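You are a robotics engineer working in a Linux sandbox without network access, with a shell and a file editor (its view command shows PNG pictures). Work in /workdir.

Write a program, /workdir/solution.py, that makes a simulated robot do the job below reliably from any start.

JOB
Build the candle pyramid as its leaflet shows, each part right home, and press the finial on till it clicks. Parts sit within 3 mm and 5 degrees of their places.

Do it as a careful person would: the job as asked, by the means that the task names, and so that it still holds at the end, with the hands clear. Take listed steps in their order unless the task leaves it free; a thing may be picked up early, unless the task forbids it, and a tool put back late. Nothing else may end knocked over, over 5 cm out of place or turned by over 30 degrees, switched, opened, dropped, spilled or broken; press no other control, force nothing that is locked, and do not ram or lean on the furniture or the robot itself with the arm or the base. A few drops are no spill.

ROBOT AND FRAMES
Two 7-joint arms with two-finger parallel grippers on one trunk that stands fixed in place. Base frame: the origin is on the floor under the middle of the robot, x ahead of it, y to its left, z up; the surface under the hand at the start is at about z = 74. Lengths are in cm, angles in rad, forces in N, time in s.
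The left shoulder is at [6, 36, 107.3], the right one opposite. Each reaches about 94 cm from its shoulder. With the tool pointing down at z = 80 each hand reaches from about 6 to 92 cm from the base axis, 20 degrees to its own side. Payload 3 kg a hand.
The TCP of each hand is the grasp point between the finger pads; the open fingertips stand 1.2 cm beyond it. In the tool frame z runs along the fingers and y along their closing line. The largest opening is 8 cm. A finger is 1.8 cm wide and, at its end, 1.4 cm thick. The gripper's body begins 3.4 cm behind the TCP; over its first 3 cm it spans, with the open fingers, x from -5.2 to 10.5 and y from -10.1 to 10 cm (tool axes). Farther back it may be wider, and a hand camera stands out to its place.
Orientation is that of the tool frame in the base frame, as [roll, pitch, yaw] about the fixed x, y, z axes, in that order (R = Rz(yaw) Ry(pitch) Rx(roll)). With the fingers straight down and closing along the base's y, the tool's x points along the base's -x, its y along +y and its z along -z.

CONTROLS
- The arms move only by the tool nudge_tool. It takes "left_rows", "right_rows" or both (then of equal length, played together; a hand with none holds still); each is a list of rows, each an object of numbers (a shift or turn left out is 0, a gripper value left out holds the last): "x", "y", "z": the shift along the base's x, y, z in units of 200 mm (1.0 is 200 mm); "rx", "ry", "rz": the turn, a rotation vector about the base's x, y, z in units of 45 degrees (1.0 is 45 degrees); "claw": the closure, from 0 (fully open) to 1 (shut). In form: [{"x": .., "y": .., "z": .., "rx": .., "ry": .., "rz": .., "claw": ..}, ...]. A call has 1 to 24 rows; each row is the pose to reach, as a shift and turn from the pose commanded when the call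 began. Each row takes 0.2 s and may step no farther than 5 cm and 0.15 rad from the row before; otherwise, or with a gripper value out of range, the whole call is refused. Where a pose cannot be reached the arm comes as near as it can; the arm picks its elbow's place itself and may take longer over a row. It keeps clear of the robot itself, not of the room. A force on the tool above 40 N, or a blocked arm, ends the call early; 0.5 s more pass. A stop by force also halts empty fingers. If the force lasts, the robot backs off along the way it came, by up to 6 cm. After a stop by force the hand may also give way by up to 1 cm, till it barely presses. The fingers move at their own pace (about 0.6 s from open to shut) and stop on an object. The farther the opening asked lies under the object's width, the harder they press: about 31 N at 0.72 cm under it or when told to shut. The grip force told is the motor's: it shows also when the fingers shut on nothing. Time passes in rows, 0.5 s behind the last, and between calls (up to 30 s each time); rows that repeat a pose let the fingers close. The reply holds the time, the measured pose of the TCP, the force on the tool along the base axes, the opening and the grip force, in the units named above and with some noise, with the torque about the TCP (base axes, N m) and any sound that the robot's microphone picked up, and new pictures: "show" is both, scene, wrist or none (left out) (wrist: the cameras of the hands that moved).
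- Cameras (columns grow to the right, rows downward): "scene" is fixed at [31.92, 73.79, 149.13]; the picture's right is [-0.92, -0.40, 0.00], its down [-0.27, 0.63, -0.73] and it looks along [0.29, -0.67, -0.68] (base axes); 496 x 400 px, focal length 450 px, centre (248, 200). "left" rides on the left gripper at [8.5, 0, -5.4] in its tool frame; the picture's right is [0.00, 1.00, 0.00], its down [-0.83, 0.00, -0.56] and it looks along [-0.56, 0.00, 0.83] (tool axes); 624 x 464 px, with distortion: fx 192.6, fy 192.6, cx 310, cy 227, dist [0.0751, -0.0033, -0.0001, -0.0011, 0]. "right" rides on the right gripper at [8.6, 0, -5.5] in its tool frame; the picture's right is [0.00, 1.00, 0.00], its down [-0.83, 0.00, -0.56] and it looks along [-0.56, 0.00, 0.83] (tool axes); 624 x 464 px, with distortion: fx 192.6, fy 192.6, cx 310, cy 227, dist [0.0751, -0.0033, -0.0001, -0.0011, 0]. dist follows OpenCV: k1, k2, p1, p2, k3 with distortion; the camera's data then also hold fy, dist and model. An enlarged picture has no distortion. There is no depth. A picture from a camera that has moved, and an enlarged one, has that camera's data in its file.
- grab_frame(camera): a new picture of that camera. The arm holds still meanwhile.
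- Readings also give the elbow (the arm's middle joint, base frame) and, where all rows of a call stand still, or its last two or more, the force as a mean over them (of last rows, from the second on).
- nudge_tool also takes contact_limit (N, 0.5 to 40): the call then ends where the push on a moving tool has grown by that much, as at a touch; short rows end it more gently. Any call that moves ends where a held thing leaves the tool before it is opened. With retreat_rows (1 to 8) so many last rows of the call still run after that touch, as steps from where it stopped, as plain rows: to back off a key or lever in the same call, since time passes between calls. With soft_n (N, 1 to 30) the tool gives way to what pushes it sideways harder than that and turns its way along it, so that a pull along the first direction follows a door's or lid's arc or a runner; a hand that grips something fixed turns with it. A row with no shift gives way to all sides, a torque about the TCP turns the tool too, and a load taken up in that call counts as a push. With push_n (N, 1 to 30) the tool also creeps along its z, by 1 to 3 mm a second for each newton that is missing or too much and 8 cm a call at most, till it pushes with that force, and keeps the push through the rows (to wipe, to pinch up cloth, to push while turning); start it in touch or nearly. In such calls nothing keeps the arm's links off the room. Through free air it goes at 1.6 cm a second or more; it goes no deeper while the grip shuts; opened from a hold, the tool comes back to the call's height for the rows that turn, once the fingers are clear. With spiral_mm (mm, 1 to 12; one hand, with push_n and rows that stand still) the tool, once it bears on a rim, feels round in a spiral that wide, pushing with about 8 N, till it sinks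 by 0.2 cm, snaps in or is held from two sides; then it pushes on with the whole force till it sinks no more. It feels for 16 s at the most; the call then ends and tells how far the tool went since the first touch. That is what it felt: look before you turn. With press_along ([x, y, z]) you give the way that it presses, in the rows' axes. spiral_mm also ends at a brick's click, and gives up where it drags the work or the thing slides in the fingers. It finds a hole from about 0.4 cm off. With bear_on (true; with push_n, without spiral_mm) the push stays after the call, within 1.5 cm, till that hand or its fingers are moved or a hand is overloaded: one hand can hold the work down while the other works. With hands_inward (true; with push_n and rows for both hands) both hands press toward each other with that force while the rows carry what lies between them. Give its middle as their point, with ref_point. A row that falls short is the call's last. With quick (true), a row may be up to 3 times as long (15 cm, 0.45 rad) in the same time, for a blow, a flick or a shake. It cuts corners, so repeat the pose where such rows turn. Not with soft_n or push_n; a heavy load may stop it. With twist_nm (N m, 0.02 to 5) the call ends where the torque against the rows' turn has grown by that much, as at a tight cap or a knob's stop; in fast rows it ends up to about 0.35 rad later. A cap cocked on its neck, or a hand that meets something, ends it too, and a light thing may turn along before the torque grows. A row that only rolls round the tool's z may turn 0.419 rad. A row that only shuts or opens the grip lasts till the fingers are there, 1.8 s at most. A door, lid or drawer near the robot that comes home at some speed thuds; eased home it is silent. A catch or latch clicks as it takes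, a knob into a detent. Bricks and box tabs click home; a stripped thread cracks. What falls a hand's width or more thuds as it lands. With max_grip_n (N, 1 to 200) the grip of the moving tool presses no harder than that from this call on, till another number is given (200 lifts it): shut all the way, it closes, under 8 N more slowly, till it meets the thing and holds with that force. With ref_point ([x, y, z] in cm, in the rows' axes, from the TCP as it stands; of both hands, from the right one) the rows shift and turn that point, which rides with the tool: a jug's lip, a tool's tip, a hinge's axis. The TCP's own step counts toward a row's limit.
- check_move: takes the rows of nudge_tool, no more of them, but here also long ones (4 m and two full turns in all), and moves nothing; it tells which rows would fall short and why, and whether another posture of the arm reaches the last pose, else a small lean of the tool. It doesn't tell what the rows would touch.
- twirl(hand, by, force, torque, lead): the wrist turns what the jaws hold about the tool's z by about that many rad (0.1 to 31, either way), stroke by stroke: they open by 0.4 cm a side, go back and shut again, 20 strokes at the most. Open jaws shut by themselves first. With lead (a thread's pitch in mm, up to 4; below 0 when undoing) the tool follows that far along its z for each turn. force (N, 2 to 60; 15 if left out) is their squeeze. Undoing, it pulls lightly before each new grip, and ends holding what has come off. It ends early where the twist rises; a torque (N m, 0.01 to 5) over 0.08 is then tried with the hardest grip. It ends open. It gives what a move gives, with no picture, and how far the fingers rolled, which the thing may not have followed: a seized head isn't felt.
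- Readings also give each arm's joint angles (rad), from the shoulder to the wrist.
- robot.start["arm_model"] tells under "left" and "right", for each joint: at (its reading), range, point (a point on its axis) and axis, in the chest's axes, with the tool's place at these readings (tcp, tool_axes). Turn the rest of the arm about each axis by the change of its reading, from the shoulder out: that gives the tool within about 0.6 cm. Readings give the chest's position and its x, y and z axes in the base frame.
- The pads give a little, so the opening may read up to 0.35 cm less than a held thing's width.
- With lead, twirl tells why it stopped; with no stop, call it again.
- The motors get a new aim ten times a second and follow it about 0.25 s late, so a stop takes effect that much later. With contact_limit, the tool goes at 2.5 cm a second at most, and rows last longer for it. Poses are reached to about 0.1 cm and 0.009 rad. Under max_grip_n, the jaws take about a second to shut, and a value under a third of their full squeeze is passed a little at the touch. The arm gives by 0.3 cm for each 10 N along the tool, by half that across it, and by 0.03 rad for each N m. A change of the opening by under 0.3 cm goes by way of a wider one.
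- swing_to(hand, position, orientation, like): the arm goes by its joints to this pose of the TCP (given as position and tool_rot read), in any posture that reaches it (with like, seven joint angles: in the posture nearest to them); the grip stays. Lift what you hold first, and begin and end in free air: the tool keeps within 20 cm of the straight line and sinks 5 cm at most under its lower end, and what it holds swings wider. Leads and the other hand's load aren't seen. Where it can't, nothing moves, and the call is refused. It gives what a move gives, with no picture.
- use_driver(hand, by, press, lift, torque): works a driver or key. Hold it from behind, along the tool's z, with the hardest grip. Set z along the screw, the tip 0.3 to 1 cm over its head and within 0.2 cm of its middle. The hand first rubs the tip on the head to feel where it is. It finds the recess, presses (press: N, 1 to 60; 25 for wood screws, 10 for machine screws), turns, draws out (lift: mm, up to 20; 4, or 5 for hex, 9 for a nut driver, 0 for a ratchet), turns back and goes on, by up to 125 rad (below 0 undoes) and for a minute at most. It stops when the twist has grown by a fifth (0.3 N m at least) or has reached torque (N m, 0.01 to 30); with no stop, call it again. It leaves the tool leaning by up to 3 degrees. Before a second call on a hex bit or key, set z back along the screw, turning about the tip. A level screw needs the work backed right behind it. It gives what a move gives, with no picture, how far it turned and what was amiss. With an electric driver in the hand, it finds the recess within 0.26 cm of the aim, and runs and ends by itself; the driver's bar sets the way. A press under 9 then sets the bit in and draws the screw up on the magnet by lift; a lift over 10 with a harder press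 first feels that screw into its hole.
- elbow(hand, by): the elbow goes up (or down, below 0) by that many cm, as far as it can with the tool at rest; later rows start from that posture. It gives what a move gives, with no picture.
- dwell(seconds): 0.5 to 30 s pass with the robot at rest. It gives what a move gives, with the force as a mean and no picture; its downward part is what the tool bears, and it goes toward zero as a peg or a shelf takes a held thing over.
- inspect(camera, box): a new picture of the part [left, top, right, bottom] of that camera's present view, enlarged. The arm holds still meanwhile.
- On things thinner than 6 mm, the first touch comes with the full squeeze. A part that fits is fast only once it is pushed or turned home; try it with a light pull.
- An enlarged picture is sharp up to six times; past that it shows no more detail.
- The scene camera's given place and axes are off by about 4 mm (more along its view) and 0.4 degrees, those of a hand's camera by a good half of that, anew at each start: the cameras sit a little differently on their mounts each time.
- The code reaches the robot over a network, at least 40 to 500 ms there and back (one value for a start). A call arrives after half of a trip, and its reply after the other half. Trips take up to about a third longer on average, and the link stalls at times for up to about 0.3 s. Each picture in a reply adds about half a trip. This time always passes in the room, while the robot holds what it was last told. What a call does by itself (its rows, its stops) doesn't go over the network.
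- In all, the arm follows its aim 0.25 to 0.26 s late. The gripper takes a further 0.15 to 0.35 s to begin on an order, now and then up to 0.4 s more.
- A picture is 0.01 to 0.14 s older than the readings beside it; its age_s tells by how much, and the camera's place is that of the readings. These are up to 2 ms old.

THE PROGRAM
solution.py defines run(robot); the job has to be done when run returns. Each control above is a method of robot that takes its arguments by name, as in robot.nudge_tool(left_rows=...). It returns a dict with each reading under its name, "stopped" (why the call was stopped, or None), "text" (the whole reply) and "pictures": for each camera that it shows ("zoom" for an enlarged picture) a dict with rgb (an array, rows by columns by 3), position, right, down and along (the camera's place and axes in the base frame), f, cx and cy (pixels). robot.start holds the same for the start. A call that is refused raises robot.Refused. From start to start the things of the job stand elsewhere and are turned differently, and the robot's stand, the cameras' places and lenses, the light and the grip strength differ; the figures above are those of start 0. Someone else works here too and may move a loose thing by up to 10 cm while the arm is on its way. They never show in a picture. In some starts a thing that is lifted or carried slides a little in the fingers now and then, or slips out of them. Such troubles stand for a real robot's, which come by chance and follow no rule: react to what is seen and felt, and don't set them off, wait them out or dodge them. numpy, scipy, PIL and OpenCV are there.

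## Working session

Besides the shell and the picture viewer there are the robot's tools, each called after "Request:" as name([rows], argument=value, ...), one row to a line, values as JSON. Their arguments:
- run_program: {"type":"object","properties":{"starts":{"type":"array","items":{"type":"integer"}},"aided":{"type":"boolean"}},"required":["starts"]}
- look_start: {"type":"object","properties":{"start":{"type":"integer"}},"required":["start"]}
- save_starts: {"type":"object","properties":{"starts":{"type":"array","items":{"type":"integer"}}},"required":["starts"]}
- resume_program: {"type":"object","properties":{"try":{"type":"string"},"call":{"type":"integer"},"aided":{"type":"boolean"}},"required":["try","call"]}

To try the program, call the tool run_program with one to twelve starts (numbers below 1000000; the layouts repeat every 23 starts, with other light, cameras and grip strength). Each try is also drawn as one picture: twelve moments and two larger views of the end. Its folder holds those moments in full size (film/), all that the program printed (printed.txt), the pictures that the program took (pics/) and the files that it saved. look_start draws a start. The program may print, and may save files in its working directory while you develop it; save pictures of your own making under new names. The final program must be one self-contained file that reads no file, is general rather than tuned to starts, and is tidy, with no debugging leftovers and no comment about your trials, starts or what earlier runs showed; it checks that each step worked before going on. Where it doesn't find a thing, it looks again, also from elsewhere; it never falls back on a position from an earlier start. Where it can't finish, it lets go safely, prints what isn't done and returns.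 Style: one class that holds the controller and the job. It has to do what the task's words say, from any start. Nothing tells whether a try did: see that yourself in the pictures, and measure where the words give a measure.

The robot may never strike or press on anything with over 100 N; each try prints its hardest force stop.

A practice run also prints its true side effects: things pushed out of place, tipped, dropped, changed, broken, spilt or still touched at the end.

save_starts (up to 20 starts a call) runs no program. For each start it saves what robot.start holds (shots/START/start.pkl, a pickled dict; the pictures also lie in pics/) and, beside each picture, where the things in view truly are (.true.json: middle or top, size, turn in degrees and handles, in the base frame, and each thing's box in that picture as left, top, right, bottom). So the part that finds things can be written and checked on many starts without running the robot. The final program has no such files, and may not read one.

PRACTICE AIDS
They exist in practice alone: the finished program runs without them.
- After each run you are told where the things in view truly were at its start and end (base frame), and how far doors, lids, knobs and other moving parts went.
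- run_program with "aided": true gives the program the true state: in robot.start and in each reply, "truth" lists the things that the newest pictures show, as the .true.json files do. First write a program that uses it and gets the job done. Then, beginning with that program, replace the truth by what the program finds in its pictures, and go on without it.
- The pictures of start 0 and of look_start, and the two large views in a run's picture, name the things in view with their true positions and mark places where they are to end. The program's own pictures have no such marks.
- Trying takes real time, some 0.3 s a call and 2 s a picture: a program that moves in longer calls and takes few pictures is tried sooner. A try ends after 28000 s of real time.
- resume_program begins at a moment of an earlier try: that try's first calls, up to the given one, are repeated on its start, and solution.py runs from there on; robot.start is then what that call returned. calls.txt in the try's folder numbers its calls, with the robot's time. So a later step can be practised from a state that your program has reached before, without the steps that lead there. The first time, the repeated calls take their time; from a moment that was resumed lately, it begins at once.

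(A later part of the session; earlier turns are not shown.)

```bash
cd /workdir; cat src/50_arms.py src/60_plans.py
```

```text
# ---------------------------------------------------------------- the hands and the arms
FINGER = make_shape(prism(STEEL, [(0, 1.2), (0, -.5), (.9, -2.2), (.9, -3.4), (2.5, -3.4), (2.5, -2.2), (1.5, -.5),
                                  (1.5, 1.2)], -.9, .9, ACROSS_X, .33))
PALM = make_shape(
    prism(STEEL, [(-1.8, -3.4), (-2.3, -10.5), (2.3, -10.5), (1.8, -3.4)], -10.3, 10.3, ACROSS_Y, .6),
    prism(STEEL, [(-1.8, -3.5), (-3.2, -9), (-3.2, -11.3), (3.2, -11.3), (3.2, -9), (1.8, -3.5)], -6, 6, ACROSS_Y, .6))
FITTINGS = make_shape(
    block(STEEL, (-5.2, -2), (-1.7, 1.7), (-8.2, -4.4), step=.6),
    prism(STEEL, [(2.5, -9), (2.5, -10.5), (8, -9.2), (11.1, -6.9), (9.2, -4.8), (7.3, -6.1)], -1.3, 1.3, ACROSS_Y, .6),
    prism(STEEL, circle(4.6, 16), -16, -11.2, step=.8), prism(STEEL, circle(5.5, 16), -26, -16, step=1.5),
    block(STEEL, (-2.5, 2.5), (3, 9.5), (-15.5, -11), step=1))
HAND_BALLS = np.array([(0, 0, -2), (0, -5, -7), (0, 5, -7), (6, 0, -7), (0, 0, -15), (0, 0, -23)], float)
BALL = 7.0          # radius of the balls that stand for a hand and its arm
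FULL_OPENING = 8.0
CAMERA, CAMERA_PITCH = np.array([8.5, 0, -5.4]), 0.98    # its place on the hand, and its dip with the fingers down


def skin(shape, spacing):
    """Points about that far apart on a shape's surface, those on its creases first."""
    points = np.vstack([shape.edges[shape.crease > 0, 0], shape.faces[:, 0]])
    return points[np.unique(np.floor(points / spacing), axis=0, return_index=True)[1]].astype(np.float32)


FINGER_SKIN = np.vstack([FINGER.hull, skin(FINGER, 0.6)])
BODY_SKIN = np.vstack([PALM.hull, FITTINGS.hull, skin(PALM, 1.2), skin(FITTINGS, 1.2)])


def finger_places(opening):
    return [spin(angle) @ pose((0, opening / 2, 0)) for angle in (0, np.pi)]


def finger_skin(opening):
    return np.vstack([moved(place, FINGER_SKIN) for place in finger_places(opening)])


def hand_bodies(tool, opening):
    return [(FINGER, tool @ place) for place in finger_places(opening - 0.1)] + [(PALM, tool), (FITTINGS, tool)]


def pointing(position, yaw=0.0, tilt=0.0):
    """A tool pose with the fingers down, tilted ahead (camera low) and then turned about the vertical."""
    return pose(position, (0, 0, yaw)) @ pose(turn=(0, np.pi - tilt, 0))


def frame(position, axes):
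    place = pose(position)
    place[:3, :3] = Rotation.from_matrix(np.transpose(axes)).as_matrix()
    return place


def tool_pose(name, reply):
    return pose(reply[f'{name}_position'], Rotation.from_euler('xyz', reply[f'{name}_tool_rot']).as_rotvec())


def camera_pose(picture):
    return frame(picture['position'], [picture[axis] for axis in ('right', 'down', 'along')])


def make_arm(name, start):
    """An arm's kinematic model in the base frame and its camera, yet to be calibrated."""
    model, chest = start['arm_model'][name], frame(start['chest position'], start['chest axes'])
    axes, (low, high) = unit(model['axis']) @ chest[:3, :3].T, np.transpose(model['range'])
    picture = start['pictures'][name]
    lens = Record(f=picture['f'], centre=np.array([picture['cx'], picture['cy']]), dist=picture['dist'],
                  size=np.array(np.shape(picture['rgb'])[1::-1]),
                  mount=inverse(tool_pose(name, start)) @ camera_pose(picture))
    return Record(name=name, side=1 if name == 'left' else -1, at=np.array(model['at']), axes=axes,
                  points=moved(chest, np.array(model['point'])), crosses=np.cross(np.eye(3), axes[:, None]),
                  home=chest @ frame(model['tcp'], model['tool_axes']),
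                  low=np.maximum(low + 0.08, [-9, -9, -9, 0.62, -2.3, 0.2, -9]),
                  high=np.minimum(high - 0.08, [9, 9, 9, 9, 2.3, 9, 9]),
                  lens=lens, correction=np.eye(4), shift=np.zeros(3), bias=np.zeros(3), tone=None,
                  play=np.zeros(3), load=None, grip=None, failures=[])


def arm_chain(arm, joints):
    """The tool's poses, and each joint's points and axes, for rows of joint angles."""
    turn, shift = np.tile(np.eye(3), (len(joints), 1, 1)), 0
    points, axes = np.empty((2, len(joints), 7, 3))
    for k, angle in enumerate((joints - arm.at).T[..., None, None]):
        points[:, k], axes[:, k] = turn @ arm.points[k] + shift, turn @ arm.axes[k]
        cross = arm.crosses[k]
        turn = turn @ (np.eye(3) + np.sin(angle) * cross + (1 - np.cos(angle)) * (cross @ cross))
        shift = points[:, k] - turn @ arm.points[k]
    tools = np.tile(np.eye(4), (len(joints), 1, 1))
    tools[:, :3, :3], tools[:, :3, 3] = turn, shift
    return tools @ arm.home, points, axes


def arm_balls(arm, joints):
    """Centres of the balls that cover the forearm and the wrist."""
    _, points, axes = arm_chain(arm, joints)
    elbow, wrist, across = points[:, 3], points[:, 5], axes[:, 5]
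    return np.stack([wrist + 4 * across, wrist - 4 * across,
                     *[wrist + share * (elbow - wrist) for share in (0.25, 0.5, 0.75, 1)]], 1)


def spread_over(tools, points):
    """Points given in the tool frame, for each of the tool poses."""
    return points @ tools[:, :3, :3].transpose(0, 2, 1) + tools[:, None, :3, 3]


def solve_arm(arm, targets):
    """Joint angles with the elbow up for each tool pose, and their strain (infinite where out of reach)."""
    joints = np.tile(arm.at * [1, 1, 0, 1, 0, 1, 1], (len(targets), 1))
    middle, ease = (arm.low + arm.high) / 2, np.array([1, 1, .6, 1, 1, 1, 3])
    for attempt in range(16):
        tools, points, axes = arm_chain(arm, joints)
        twist = np.cross(tools[:, :3, :3], targets[:, :3, :3], axis=1).sum(2)
        error = np.c_[(targets[:, :3, 3] - tools[:, :3, 3]) / 40, twist / 2]
        if attempt == 0:
            match = (tools[:, :3, :2] * targets[:, :3, :2]).sum((1, 2))
            joints[:, 6] += np.arctan2((twist * axes[:, 6]).sum(1), match)
            continue
        rates = np.concatenate([np.cross(axes, tools[:, None, :3, 3] - points) / 40, axes], 2)
        pull = -joints * [0, 0, .15, 0, .1, 0, 0] * (attempt < 12)
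        eased = rates * ease[:, None]
        wanted = error - np.einsum('njk,nj->nk', rates, pull)
        step = pull + (eased @ np.linalg.solve(rates.transpose(0, 2, 1) @ eased + 0.004 * np.eye(6),
                                               wanted[..., None]))[..., 0]
        joints += step / np.maximum(1, np.abs(step).max(1, keepdims=True) / 0.5)
        joints[:, :6] = np.clip(joints[:, :6], arm.low[:6], arm.high[:6])
    joints[:, 6] = middle[6] + wrapped(joints[:, 6] - middle[6])
    margin = np.minimum(joints - arm.low, arm.high - joints)
    crossed = np.maximum(0, -arm.side * points[:, 5, 1] - 8)
    strain = np.square(np.maximum(0, 1 - margin / 0.4)).sum(1) + 0.2 * joints[:, 4] ** 2 + (crossed / 14) ** 2
    return joints, np.where((length(error) < 0.004) & (margin.min(1) >= 0) & (crossed < 28), strain, np.inf)


def within_reach(arm, tools):
    """The tool poses, with those that are too far away drawn in towards the shoulder."""
    tools, far = tools.copy(), np.arange(len(tools))
    for _ in range(10):
        joints, strain = solve_arm(arm, tools[far])
        far = far[np.isinf(strain) & (joints[:, 3] < arm.low[3] + 0.15)]
        if not len(far):
            break
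        tools[far, :2, 3] -= 1.5 * unit(tools[far, :2, 3] - arm.points[1, :2])
    return tools


# ---------------------------------------------------------------- the leaflet's steps, grips and routes
LEANS = np.radians([0, 12, 22, 30, 38, 46, 55, 65, 77, 90, -12, -22, -30, -38, -46, -55, -65, -77, -90])
PAD_SPOTS = [((0, 0, .35), 0), ((0, 0, .75), .4), ((.4, 0, .8), 3), ((-.4, 0, .8), 3)]    # with the cost of each
ROUND = [(spin(k * np.pi / 12), 0) for k in range(24)]
ENDS = [(np.eye(4), 0), (spin(np.pi), 0)]
FLIPPED = [(pose((0, 0, 13.69), (0, np.pi, 0)) @ turn, 0) for turn, _ in ROUND]
# The jaws roll a vane's square stem flat if it is off by little; beyond that they wedge it and must take it anew.
ROLLED = [(pose((0, 0, .575), (angle, 0, 0)) @ pose((0, 0, -.575)), 12 * angle ** 2 if abs(angle) < .4 else 7)
          for angle in np.radians([0, 8, -8, 15, -15, 21, -21, 30, -30, 40, -40])]


def make_step(kind, number, carrier, seats, depth, holds, opening, aspects=ROUND, lean=0.0, rolls=(0,)):
    """Adds to a kind of part: its step's number in the leaflet; its seats on its carrier and how deep it sinks in
    there; its holds as (x, z, width), the best first; the jaws' opening for it; the motions that leave it alike
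    to the jaws, each with a cost; the best lean of the tool, and its rolls about the part's x axis."""
    vars(kind).update(number=number, carrier=carrier, seats=seats, depth=depth, holds=holds, opening=opening, lean=lean,
                      rolls=rolls, grips=None, aspects=np.array([aspect for aspect, _ in aspects]),
                      aspect_costs=np.array([cost for _, cost in aspects]))
    return kind


STEPS = [
    make_step(TURNTABLE, 2, BASE, [pose((0, 0, BASE_TOP + .19))], 2.8, [(0, 13.55, 1.2), (0, 11, 1.2), (0, 8, 1.2)], 3.2),
    make_step(TREE, 3, TURNTABLE, PEGS[:1], 1.12, [(0, 1.58, 2.98)], 4.2, lean=.52),
    make_step(TOADSTOOL, 3, TURNTABLE, PEGS[1:2], 1.12, [(0, 3.25, 2.89), (0, 1.1, 2.2)], 4.2, lean=.52),
    make_step(ACORN, 3, TURNTABLE, PEGS[2:], 1.12, [(0, 2.45, 2.76)], 4.1, lean=.52),
    make_step(CANDLE, 4, BASE, [pose(cup) @ pose((0, 0, .2)) for cup in CUPS], 1.4, [(0, 4.4, 1.39), (0, 3.6, 1.39)], 3),
    make_step(PILLAR, 5, BASE, [pose((x, 0, BASE_TOP - 1.34)) for x in (-7.8, 7.8)], 1.34,
              [(0, 11.5, 1.77), (0, 7.5, 1.79)], 3.4, ROUND + FLIPPED),
    make_step(BAR, 6, BASE, [pose((0, 0, BASE_TOP + 11.01))], 3.3, [(4, .69, 2.4), (5, .69, 2.4)], 4, ENDS),
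    make_step(HUB, 7, TURNTABLE, [pose((0, 0, SHAFT_TOP))], 2.9, [(0, .9, 5.79)], 7.4),
    make_step(VANE, 8, HUB, SOCKETS, 1.29, [(2.1, .575, 1.16)], 2.3, ROLLED, rolls=(0, np.pi / 2, -np.pi / 2)),
    make_step(FINIAL, 9, HUB, [pose((0, 0, HUB_TOP))], 1.1, [(0, 2.1, 2.2), (0, 1.7, 2.2)], 3.5)]


def is_round(kind):
    """Whether the part may sit on its seat turned any way about its axis."""
    return len(kind.aspects) >= len(ROUND)


def grips_of(kind):
    """The tool's poses in the part's frame at which only the pads touch it, the best first."""
    if kind.grips is None:
        points, kind.grips = skin(kind.shape, 0.3), []
        for (rank, (x, z, width)), roll, yaw, lean, (spot, cost) in itertools.product(
                enumerate(kind.holds), kind.rolls, (0,) if is_round(kind) else (0, np.pi), LEANS, PAD_SPOTS):
            tool = pose((x, 0, z), (roll, 0, 0)) @ pointing((0, 0, 0), yaw, lean) @ inverse(pose(spot))
            local = moved(inverse(tool), points)
            if (all(shape_distance(FINGER, moved(inverse(p), local)).min() > -0.1 for p in finger_places(width))
                    and all(shape_distance(shape, local).min() > 0.25 for shape in (PALM, FITTINGS))):
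                cost += 0.8 * rank + 1.5 * abs(lean - kind.lean) + abs(roll)
                kind.grips.append(Record(tool=tool, width=width, cost=cost))
        kind.grips.sort(key=lambda grip: grip.cost)
    return kind.grips


def make_room(heights):
    """The heights that fingers and palm keep above at three grades of ease, and those for travel and the arm."""
    def widened(radius, margin):
        return cv2.dilate(heights, disc(radius)) + margin

    travel = widened(3, 2.5)
    return Record(fingers=[widened(.25, -.25), widened(.5, -.05), widened(1, .15)], travel=travel,
                  body=[widened(.75, .3), widened(1.25, .6), widened(2.25, 1)],
                  arm=cv2.dilate(travel, np.ones((21, 21))) + BALL - 2.5)


def headroom(heights, points):
    return (points[..., 2] - height_at(heights, points)).min(-1)


def ease_of(maps, tools, points):
    """How many of the maps the points keep above, for each tool pose."""
    grades = np.zeros(len(tools), int)
    for first in range(0, len(tools), 200):
        spread = spread_over(tools[first:first + 200].astype(np.float32), points)
        cells = cells_of(spread)
        grades[first:first + 200] = sum((spread[..., 2] > heights[cells]).all(1) for heights in maps)
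    return grades


def reach_costs(arms, room, tools, opening):
    """For each arm, the cost of coming down on each of the tool poses from above."""
    shape, tools = tools.shape[:-2], tools.reshape(-1, 4, 4)
    costs = np.full((len(arms), len(tools)), np.inf)
    index = np.flatnonzero((tools[:, 2, 2] < 0.1) & (np.abs(tools[:, 2, 1]) < 0.55))
    ease = ease_of(room.fingers, tools[index], np.float32(finger_skin(opening)))
    index, ease = index[ease > 0], ease[ease > 0]
    ease = np.minimum(ease, ease_of(room.body, tools[index], BODY_SKIN))
    index, ease = index[ease > 0], ease[ease > 0]
    for k, arm in enumerate(arms if len(index) else ()):
        joints, strain = solve_arm(arm, tools[index])
        high = np.isfinite(strain) & (joints[:, 3] < 1.2)
        strain[high] = np.maximum(strain[high], solve_arm(arm, pose(7 * UP) @ tools[index[high]])[1])
        free = headroom(room.arm, arm_balls(arm, joints)) > 0
        costs[k, index] = np.where(free, strain + np.array([0, 4, 1.2, 0])[ease], np.inf)
        for failed in arm.failures:
            costs[k] += 3 * np.exp(-length(tools[:, :3, 3] - failed[:3, 3]) / 3 - turn_between(tools, failed) / 0.6)
    return costs.reshape(len(arms), *shape)


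def handling(arms, room, kind, places, grips, seated=False):
    """By arm, pose of the part and grip: the least cost of having the hand there, and the aspect that gives it."""
    count = np.sum(kind.aspect_costs[:len(ROUND)] == 0) if seated else None
    tools = np.array(places)[:, None, None] @ kind.aspects[:count, None] @ np.array([grip.tool for grip in grips])
    costs = reach_costs(arms, room, tools, kind.opening) + kind.aspect_costs[:count, None]
    return costs.min(2), costs.argmin(2)


def resting_places(kind, heights, table, centre):
    """Poses in which the part can be laid down on open spots away from the centre."""
    level = cv2.morphologyEx(heights, cv2.MORPH_GRADIENT, np.ones((3, 3))) < 0.1
    level &= table & (heights < heights.min() + TRAY_TOP + 0.3)
    space = MAP_CELL * cv2.distanceTransform(np.uint8(level), cv2.DIST_L2, 5) - kind.shape.radius
    space[(space < 0.5) | (length(MAP_SPOTS - centre[:2]) < 18 + kind.shape.radius)] = -np.inf
    cells = {np.argmax(np.minimum(space, 5) - 0.12 * length(MAP_SPOTS - (60, y))) for y in (30, 0, -30)}
    places = []
    for cell, rest in itertools.product([c for c in cells if space.flat[c] > 0], kind.rests[bool(kind.slots):]):
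        for k in range(1 if is_round(kind) and abs(rest[2, 2]) > 0.99 else 8):
            attitude = spin(k * np.pi / 4) @ rest @ pose(-kind.shape.middle)
            height = heights.flat[cell] - moved(attitude, kind.shape.hull)[:, 2].min()
            places.append(shifted(attitude, (*MAP_SPOTS.reshape(-1, 2)[cell], height)))
    return places


def all_balls(arm, tools, joints):
    """Centres of the balls that cover the hand and the arm, for each tool pose."""
    return np.concatenate([spread_over(tools, HAND_BALLS), arm_balls(arm, joints)], 1)


def ball_gaps(balls, others):
    """For each set of balls, its gap to the other balls."""
    return length(balls[:, :, None] - others.reshape(-1, 3)).min((1, 2)) - 2 * BALL


def routes(arm, target, points, room, low):
    """Ways from the tool's pose to above the target, straight and bowed, that keep its points over the things."""
    start, share = arm.tool, np.linspace(0, 1, 30)
    ends = solve_arm(arm, np.array([start, target]))[0]
    ends[0, 6] = arm.joints[6] + wrapped(ends[0, 6] - arm.joints[6])
    tools = arm_chain(arm, ends[0] + share[:, None] * (ends[1] - ends[0]))[0]
    errors = turn_of(np.array([start @ inverse(tools[0]), target @ inverse(tools[-1])]))
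    tools[:, :3, :3] = Rotation.from_rotvec(np.c_[1 - share, share] @ errors).as_matrix() @ tools[:, :3, :3]
    way = target[:3, 3] - start[:3, 3]
    for bow in (0, .2, -.2, .4, -.4, .6, -.6):
        path = tools.copy()
        path[:, :3, 3] = start[:3, 3] + np.outer(share, way) + np.outer(np.sin(np.pi * share), bow * np.cross(UP, way))
        if low:
            path[:-1, 2, 3] = min(start[2, 3], target[2, 3])
        needed = path[:, 2, 3] - np.minimum(headroom(room.travel, spread_over(path, points)) - 2 * (not low), 0)
        needed[1:-1] = np.max([needed[:-2], needed[1:-1], needed[2:]], 0)
        path[:, 2, 3] = np.minimum(np.maximum.accumulate(needed), np.maximum.accumulate(needed[::-1])[::-1])
        yield within_reach(arm, path)


def paced(path, pace):
    """Poses along a path, each at most the pace (cm) and an eighth of a radian from the one before."""
    spans = np.maximum(length(np.diff(path[:, :3, 3], axis=0)) / pace, turn_between(path[1:], path[:-1]) / 0.125)
    times = np.r_[0, np.cumsum(spans + 1e-6)]
    steps = np.linspace(0, times[-1], int(times[-1]) + 2)[1:]
    poses = np.tile(np.eye(4), (len(steps), 1, 1))
    poses[:, :3, :3] = Slerp(times, Rotation.from_matrix(path[:, :3, :3]))(steps).as_matrix()
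    poses[:, :3, 3] = np.transpose([np.interp(steps, times, path[:, k, 3]) for k in range(3)])
    return poses


def viewpoints(point, distances, elevations):
    """Tool poses from which the hand's camera sees the point clear of the fingers."""
    tools = []
    for distance, elevation, azimuth, (dip, swerve) in itertools.product(
            distances, np.radians(elevations), np.arange(16) * np.pi / 8, [(.2, 0), (.5, 0), (.25, .5), (.25, -.5)]):
        tool = pointing(point + distance * polar(np.cos(elevation), azimuth, np.sin(elevation)),
                        azimuth + np.pi + swerve, CAMERA_PITCH + dip - elevation)
        tools.append(tool @ pose(-CAMERA))
    return np.array(tools)




def seated_pose(kind, seat, place):
    """The pose on the seat for a part that is now at the place; a round one keeps its spin."""
    if not is_round(kind):
        return seat
    return shifted(levelled(place, seat[:3, 2]), seat[:3, 3] - place[:3, 3])
```

```bash
cd /workdir; cat src/80_builder.py src/82_survey.py
```

```text
# ---------------------------------------------------------------- the controller and the job
# How far a fit may shift (cm) and turn (rad) a thing.
FLAT, LOOSE = (1, 1, .05, .003, .003, .1), (.5, .5, .2, .1, .1, .2)
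SEATED, HELD = (.2, .2, .05, .015, .015, .06), (.3, .1, .3, .03, .15, .03)
FOUND, SURE = 0.3, 0.45     # the score of a fit that counts, and of one that needs no second search
EASY, REGRIP = 11, 6        # the cost of a move that needs no alternative, and of laying a part down on the way
TOUCH = 5                   # the force (N) that ends a careful move
SQUEEZE = 0.55              # by how much (cm) the opening asked of the jaws lies under a held part's width


class Builder:
    """Moves the arms, keeps track of the things on the table and builds the pyramid."""

    def __init__(self, robot):
        self.robot = robot
        self.arms = [make_arm(name, robot.start) for name in ('left', 'right')]
        self.things, self.calibrated, self.surveys, self.clicks = [], False, 0, 0
        self.ground, self.table = TABLE_HEIGHT, np.ones(MAP_SHAPE, bool)
        self.clutter = np.full(MAP_SHAPE, TABLE_HEIGHT + 20, np.float32)
        self.read(robot.start)

    # ------------------------------------------------------------ what is known
    def other(self, arm):
        return self.arms[arm is self.arms[0]]

    def all_of(self, *kinds):
        return [thing for thing in self.things if any(thing.kind is kind for kind in kinds)]

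    def loose(self, *kinds):
        return [thing for thing in self.all_of(*kinds) if thing.seat is None]

    def riders(self, carrier):
        return [thing for thing in self.things if thing.kind.carrier is carrier.kind and thing.seat is not None]

    def carrier(self, kind):
        return self.all_of(kind.carrier)[0]

    def holder(self, thing):
        return next((arm for arm in self.arms if arm.load is thing), None)

    def centre(self):
        return self.all_of(BASE)[0].place[:3, 3]

    def bodies(self, *without):
        return [(thing.kind.shape, thing.place) for thing in self.things if not any(thing is w for w in without)]

    def heights(self, *without):
        """The height map of all that isn't held."""
        return np.maximum(self.clutter, height_map(self.bodies(*without, *[a.load for a in self.arms]), self.ground))

    def room(self, *without):
        return make_room(self.heights(*without))

    # ------------------------------------------------------------ moving
    def read(self, reply):
        self.clicks += 'click' in reply.get('text', '')
        for arm in self.arms:
            arm.reading = tool_pose(arm.name, reply)
            arm.tool = shifted(arm.reading, arm.bias + arm.shift)
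            arm.joints, arm.opening = np.array(reply[f'{arm.name}_joint angles']), reply[f'{arm.name}_width']
            if arm.load:
                arm.load.place = arm.tool @ inverse(arm.grip.tool)
        return reply

    def command(self, arm, steps, opening=None, **options):
        """One call with rows of a shift (cm) and a turn (rad) each; notices when a held part is lost."""
        claw = {} if opening is None else {'claw': 1 - opening / FULL_OPENING}
        steps = steps / np.repeat([20, np.pi / 4], 3)
        rows = [dict(zip(('x', 'y', 'z', 'rx', 'ry', 'rz'), step), **claw) for step in steps.tolist()]
        reply = self.read(self.robot.nudge_tool(**{f'{arm.name}_rows': rows}, **options))
        for hand in self.arms:
            if hand.load and (reply[f'{hand.name}_gripper_force'] < 3 or 'left the tool' in str(reply['stopped'])):
                thing, hand.load = hand.load, None
                self.forget(thing)
                raise RuntimeError(f'the {thing.kind.name} slipped out of the fingers')
        return reply

    def stay(self, arm, rows, opening=None, **options):
        return self.command(arm, np.zeros((rows, 6)), opening, **options)

    def nudge(self, arm, poses, opening=None, **options):
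        """Leads the tool through the poses in one call. The arm lands a little off at random, so only half of
        its last small miss is made up for."""
        steps = np.c_[poses[:, :3, 3] - arm.tool[:3, 3] + arm.play, turn_of(poses @ inverse(arm.tool))]
        reply = self.command(arm, steps, opening, **options)
        miss = arm.tool[:3, 3] - poses[-1, :3, 3]
        arm.play = 0.5 * miss * (length(miss) < 0.2 and not reply['stopped'])
        return reply

    def follow(self, arm, poses, opening=None, **options):
        """Leads the tool through any number of poses; tells whether a touch that was asked for ended the move."""
        skip = 1
        while len(poses):
            poses = np.concatenate([paced(np.array([arm.tool, poses[0]]), 4.5), poses[1:]])
            rows = poses[:24]
            if self.nudge(arm, rows, opening, **options)['stopped']:
                if 'contact_limit' in options:
                    return True
                raise RuntimeError(f'the {arm.name} arm was stopped on its way')
            misses = length(rows[:, :3, 3] - arm.tool[:3, 3]) + 10 * turn_between(rows, arm.tool)
            if misses[-1] < 2.5:
                poses = poses[24:]
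            elif skip > 4:
                raise RuntimeError(f'the {arm.name} arm fell short of its aim')
            else:
                poses, skip = poses[min(misses.argmin() + 1 + skip, len(poses) - 1):], 2 * skip
        return False

    def move(self, arm, target, pace, opening=None, **options):
        return self.follow(arm, paced(np.array([arm.tool, target]), pace), opening, **options)

    def feel(self, arm, target, pace=0.5):
        """Moves the tool towards the target till it touches something; tells how far (cm) it stays short."""
        self.move(arm, target, pace, contact_limit=TOUCH)
        return length(arm.tool[:3, 3] - target[:3, 3])

    def balls(self, arm):
        return all_balls(arm, arm.tool[None], arm.joints[None])

    def travel(self, arm, target, opening=None, ask_way=True):
        """Takes the tool over the things to the target, or to as near above it as leaves room all round."""
        room, other = self.room(), self.other(arm)
        points = np.vstack([finger_skin(max(arm.opening, opening or 0)), BODY_SKIN])
        if arm.load:
            points = np.vstack([points, moved(inverse(arm.grip.tool), skin(arm.load.kind.shape, 0.8))])
        ways = []
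        for path in routes(arm, target, points, room, low=bool(arm.load)):
            joints, strain = solve_arm(arm, path)
            balls = all_balls(arm, path, joints)
            gaps = ball_gaps(balls, self.balls(other))
            blocked = gaps.min() < min(1.5, gaps[0] - 0.5)
            cost = length(np.diff(path[:, :3, 3], axis=0)).sum() / 15 + np.minimum(strain, 30).mean() + 4 * blocked
            cost += np.sum(headroom(room.arm, balls[:, len(HAND_BALLS):]) < 0)
            cost += np.sum(headroom(room.travel, spread_over(path, points)) < -1)
            if arm.load:
                spots = path[:, :3, 3]
                cost += np.mean(spots[:, 2]) / 3 + 8 * np.mean(~height_at(self.table, spots))
                cost += 8 * np.mean(length((spots - self.centre())[:, :2]) < 13)
            ways.append(Record(cost=cost, path=path, blocked=blocked, joints=joints[-1]))
        way = min(ways, key=lambda w: w.cost)
        if way.blocked and ask_way:
            self.park(other)
            return self.travel(arm, target, opening, False)
        self.follow(arm, paced(np.concatenate([[arm.tool], way.path]), 2.6 if arm.load else 3.5), opening)
        if abs(arm.joints[2] - way.joints[2]) > 0.9:
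            self.read(self.robot.elbow(hand=arm.name, by=30))

    def park(self, arm):
        self.travel(arm, pointing((46, 42 * arm.side, self.ground + 32)), ask_way=False)

    # ------------------------------------------------------------ looking
    def snap(self, arm, point, radius):
        """An enlarged picture of the ball round the point from the arm's camera."""
        lens = arm.lens
        local = moved(inverse(arm.tool @ lens.mount), point)
        depth = max(local[2], 1)
        rays = np.clip(local[:2] / depth + np.outer([-1, 1], lens.size / lens.size[1] * radius / depth), -1.6, 1.6)
        squares = np.square(rays.mean(0)).sum()
        corners = lens.centre + lens.f * rays * (1 + lens.dist[0] * squares + lens.dist[1] * squares ** 2)
        half = np.maximum(np.ptp(corners, axis=0), lens.size / 6) / 2
        box = np.clip(corners.mean(0), 20, lens.size - 20) + np.outer([-1, 1], half)
        reply = self.robot.inspect(camera=arm.name, box=np.clip(box, 0, lens.size).astype(int).ravel().tolist())
        picture = reply['pictures']['zoom']
        view = Record(arm=arm, reading=arm.reading, given=camera_pose(picture), f=picture['f'], codes=None, ridges=None,
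                      centre=np.array([picture['cx'], picture['cy']]),
                      image=cv2.GaussianBlur(np.uint8(picture['rgb']), (0, 0), 0.8),
                      hands=[body for a in self.arms for body in hand_bodies(a.tool, a.opening)])
        view.place = shifted(view.given @ arm.correction, arm.shift)
        mark_known([view], [])
        return view

    def snap_both(self, point, radius):
        return [self.snap(arm, point, radius) for arm in self.arms]

    def overview(self):
        """Pictures of the whole table from above; each survey takes them from other places."""
        views, swerve = [], (0, -0.9, 0.9)[self.surveys % 3]
        self.surveys += 1
        for arm in self.arms:
            for x, y in (54, 16), (80, 14), (78, 42), (54, 46):
                spot = np.array([x + 3 * swerve, y * arm.side - 4 * swerve, self.ground])
                self.travel(arm, pointing(spot + 33 * UP, swerve * arm.side), None if arm.load else FULL_OPENING)
                views.append(self.snap(arm, spot + 3 * UP, 22))
        return views

    def take_post(self, arm, point, eyes, keep_off, sights=np.zeros((0, 3)), bodies=()):
        """Brings the arm's camera to where it sees the point across the other eyes' lines of sight, with little
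        of the sights hidden by the bodies, and stays clear of the balls; tells whether there is such a place."""
        room, points = self.room(), np.vstack([finger_skin(FULL_OPENING), BODY_SKIN])
        tools = np.concatenate([[arm.tool], viewpoints(point, (25, 34), (20, 34, 50))])
        joints, costs = solve_arm(arm, tools)
        balls, cameras = all_balls(arm, tools, joints), tools @ arm.lens.mount
        gaps, lines = ball_gaps(balls, keep_off), point - cameras[:, :3, 3]
        rays = np.einsum('ni,nij->nj', unit(lines), cameras[:, :3, :3])
        costs += 4 * ((unit(lines) @ unit(point - np.array(eyes)).T) ** 4).sum(1) + length(lines) / 15
        costs += 3 * np.square(np.maximum(0, 1 - gaps / 14)) + 0.25 * np.abs(joints - arm.joints).max(1)
        costs[1:] += 0.7
        costs[(gaps < 3) | (rays[:, 2] < 0.72) | (rays[:, 1] > 0.1) | (rays[:, 1] < -0.55)
              | (headroom(room.travel, spread_over(tools, points)) < 0)
              | (headroom(room.arm, balls[:, len(HAND_BALLS):]) < 0)] = np.inf
        best, least = None, np.inf
        for k in np.argsort(costs)[:40]:
            if costs[k] < least:
                cost = costs[k] + 5 * hidden(sights, cameras[k, :3, 3], bodies).sum() / max(len(sights), 1)
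                best, least = (k, cost) if cost < least else (best, least)
        if best:
            self.travel(arm, tools[best], FULL_OPENING)
        return best is not None

    # ------------------------------------------------------------ surveying the table
    def floor(self, ceiling=3.3):
        """The height map of the low things on which others may rest."""
        low = [(t.kind.shape, t.place) for t in self.all_of(BASE, CANDLE_TRAY, VANE_TRAY, TURNTABLE)]
        return cv2.erode(height_map(low, self.ground, self.ground + ceiling), disc(0.3))

    def adopt(self, kind, starts, views):
        """Takes the starts that fit the views well as things of that kind, as many as are missing."""
        spreads = FLAT if kind.shape.radius > 10.5 else LOOSE
        if spreads is FLAT:
            starts = [pose((*start[:2, 3], self.ground), heading(start) * UP) for start in starts]
        fits = [judged_fit(kind.shape, start, views, self.bodies(), spreads, reach=0.4 + 0.03 * kind.shape.radius)
                for start in starts]
        for fit in sorted(fits, key=lambda f: -f.score):
            points = moved(fit.place, kind.shape.faces[few(len(kind.shape.faces), 60), 0])
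            shared = max([np.mean(shape_distance(shape, moved(inverse(place), points)) < 0.35)
                          for shape, place in self.bodies() if shape is kind.shape or shape.radius < 10], default=0)
            if fit.score > FOUND and shared < 0.4 and self.missing(kind):
                self.things.append(Record(kind=kind, place=fit.place, seat=None, aside=False))

    def missing(self, kind):
        return kind.count - len(self.all_of(kind))

    def search(self, kind, views, area):
        """Looks for the missing things of a kind: in their rack first, then all over the area."""
        self.adopt(kind, [tray.place @ slot for tray in self.all_of(kind.tray) for slot in kind.slots], views)
        if self.missing(kind):
            mark_known(views, self.bodies())
            count = self.missing(kind)
            if kind.material == FELT:
                starts = tray_guesses(kind, views, self.ground, self.table)
            else:
                starts = guesses(kind, views, self.floor(), area, 9 + 3 * count)[:2 + 2 * count]
            self.adopt(kind, starts, views)

    def take_stock(self, views):
        """Finds the things that are missing in the views, and maps whatever else lies on the table."""
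        for kind in VANE_TRAY, CANDLE_TRAY, LEAFLET, TURNTABLE:
            if self.missing(kind):
                self.search(kind, views, self.table)
        mark_known(views, self.bodies())
        heaps = cv2.morphologyEx(np.uint8(clutter_map(views, self.ground, self.table) > self.ground), cv2.MORPH_OPEN,
                                 disc(4.5))
        area = cv2.dilate(np.uint8(self.table), np.ones((41, 41))) > heaps
        for kind in CANDLE, PILLAR, BAR, VANE, HUB, TREE, TOADSTOOL, ACORN, FINIAL:
            if self.missing(kind):
                self.search(kind, views, area)
        mark_known(views, self.bodies())
        self.clutter = clutter_map(views, self.ground, self.table)

    def first_look(self, views):
        """Finds the table and the base, and calibrates the cameras on the base: from afar, then from near."""
        for arm in self.arms:
            arm.tone = table_tone([view for view in views if view.arm is arm])
        self.things, self.table = [], table_cells(views, self.ground)
        self.search(BASE, views, self.table)
        if self.missing(BASE):
            raise RuntimeError('the base is not in sight')
        base = self.things[0]
        base.place = calibrate(self.arms, views, base.place)
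        self.take_stock(views)
        point = self.centre() + 3 * UP
        eyes = [point + UP]
        for arm in self.arms * 2:
            self.take_post(arm, point, eyes, self.balls(self.other(arm)))
            views.append(self.snap(arm, point, 11))
            eyes.append(views[-1].place[:3, 3])
        base.place = calibrate(self.arms, views, base.place)
        self.ground, self.calibrated = base.place[2, 3], True
        for arm in self.arms:
            self.stay(arm, 1)

    def survey(self):
        """Looks the table over and brings all that is known up to date."""
        views = self.overview()
        if not self.calibrated:
            self.first_look(views)
        for thing in self.in_order():
            if not self.holder(thing) and not self.refit(thing, views):
                self.forget(thing)
        if self.missing(BASE):
            mark_known(views, self.bodies())
            self.search(BASE, views, self.table)
        self.take_stock(views)
        if self.missing(BASE):
            raise RuntimeError('the base is not in sight')
        for thing in self.in_order():
            if thing.kind.carrier and not self.holder(thing):
                self.note_seat(thing, 2.0)

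    # ------------------------------------------------------------ keeping track
    def in_order(self):
        return [thing for kind in (BASE, CANDLE_TRAY, VANE_TRAY, LEAFLET, *STEPS) for thing in self.all_of(kind)]

    def forget(self, thing):
        self.things = [t for t in self.things if t is not thing]
        for rider in self.riders(thing):
            rider.seat = None

    def relocate(self, thing, place):
        """Notes a new pose of a thing and of all that sits on it."""
        for rider in self.riders(thing):
            self.relocate(rider, place @ inverse(thing.place) @ rider.place)
        thing.place = place
        arm = self.holder(thing)
        if arm:
            arm.grip = Record(tool=inverse(place) @ arm.tool, width=arm.grip.width, cost=0)

    def find_spin(self, thing, views):
        """Finds how far the turntable or the hub has spun, by its pegs or sockets and the parts on them."""
        riders = [rider for rider in self.riders(thing) if length(rider.kind.seats[0][:2, 3]) > 0]
        angles = np.linspace(-0.5, 0.5, 121) * (2 * np.pi if riders else thing.kind.period)
        turns = np.array([thing.place @ spin(angle) @ inverse(thing.place) for angle in angles])
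        mark_known(views, [])
        scores = likeness(thing.kind.key, turns @ thing.place, views, 0.12) - 0.01 * np.abs(angles)
        scores += sum(likeness(rider.kind.shape, turns @ rider.place, views, 0.3) for rider in riders)
        for body in thing, *riders:
            body.place = turns[scores.argmax()] @ body.place

    def refit(self, thing, views, about=None):
        """Measures a thing anew near its last pose; tells whether it is there."""
        kind, arm, others = thing.kind, self.holder(thing), self.bodies(thing)
        spreads, least = FLAT if kind.shape.radius > 10.5 else LOOSE, FOUND
        if arm:
            spreads, about, least = HELD, arm.tool, FOUND / 2
        elif thing.seat is not None:
            spreads, about, least = SEATED, thing.place if about is None else about, FOUND / 2
            if kind.key:
                self.find_spin(thing, views)
                others = self.bodies(thing)
        fit = judged_fit(kind.shape, thing.place, views, others, spreads, about)
        if fit.score < SURE and thing.seat is None and spreads is not FLAT:
            mark_known(views, others)
            for start in polished(kind, np.array([thing.place] * 5), views, 1.2)[:2]:
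                second = judged_fit(kind.shape, start, views, others, spreads, about)
                fit = second if second.score > fit.score + 0.05 else fit
        if fit.score > least:
            self.relocate(thing, fit.place)
        return fit.score > least

    def must_refit(self, thing, views, about=None):
        if not self.refit(thing, views, about):
            raise RuntimeError(f'the {thing.kind.name} is not where it was expected')

    def note_seat(self, thing, leniency=1.0):
        """Notes whether a part sits right home, and on which seat."""
        kind, thing.seat = thing.kind, None
        if not any(carrier.kind is BASE or carrier.seat is not None for carrier in self.all_of(kind.carrier)):
            return
        for seat in self.free_seats(kind):
            homes = self.carrier(kind).place @ kind.seats[seat] @ kind.aspects[kind.aspect_costs == 0]
            home = homes[turn_between(homes, thing.place).argmin()]
            turn = angle_between(home[:3, 2], thing.place[:3, 2]) if is_round(kind) else turn_between(home, thing.place)
            if length(home[:3, 3] - thing.place[:3, 3]) < 0.25 * leniency and turn < 0.1 * leniency:
                thing.seat = seat
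                self.relocate(thing, seated_pose(kind, home, thing.place))
```

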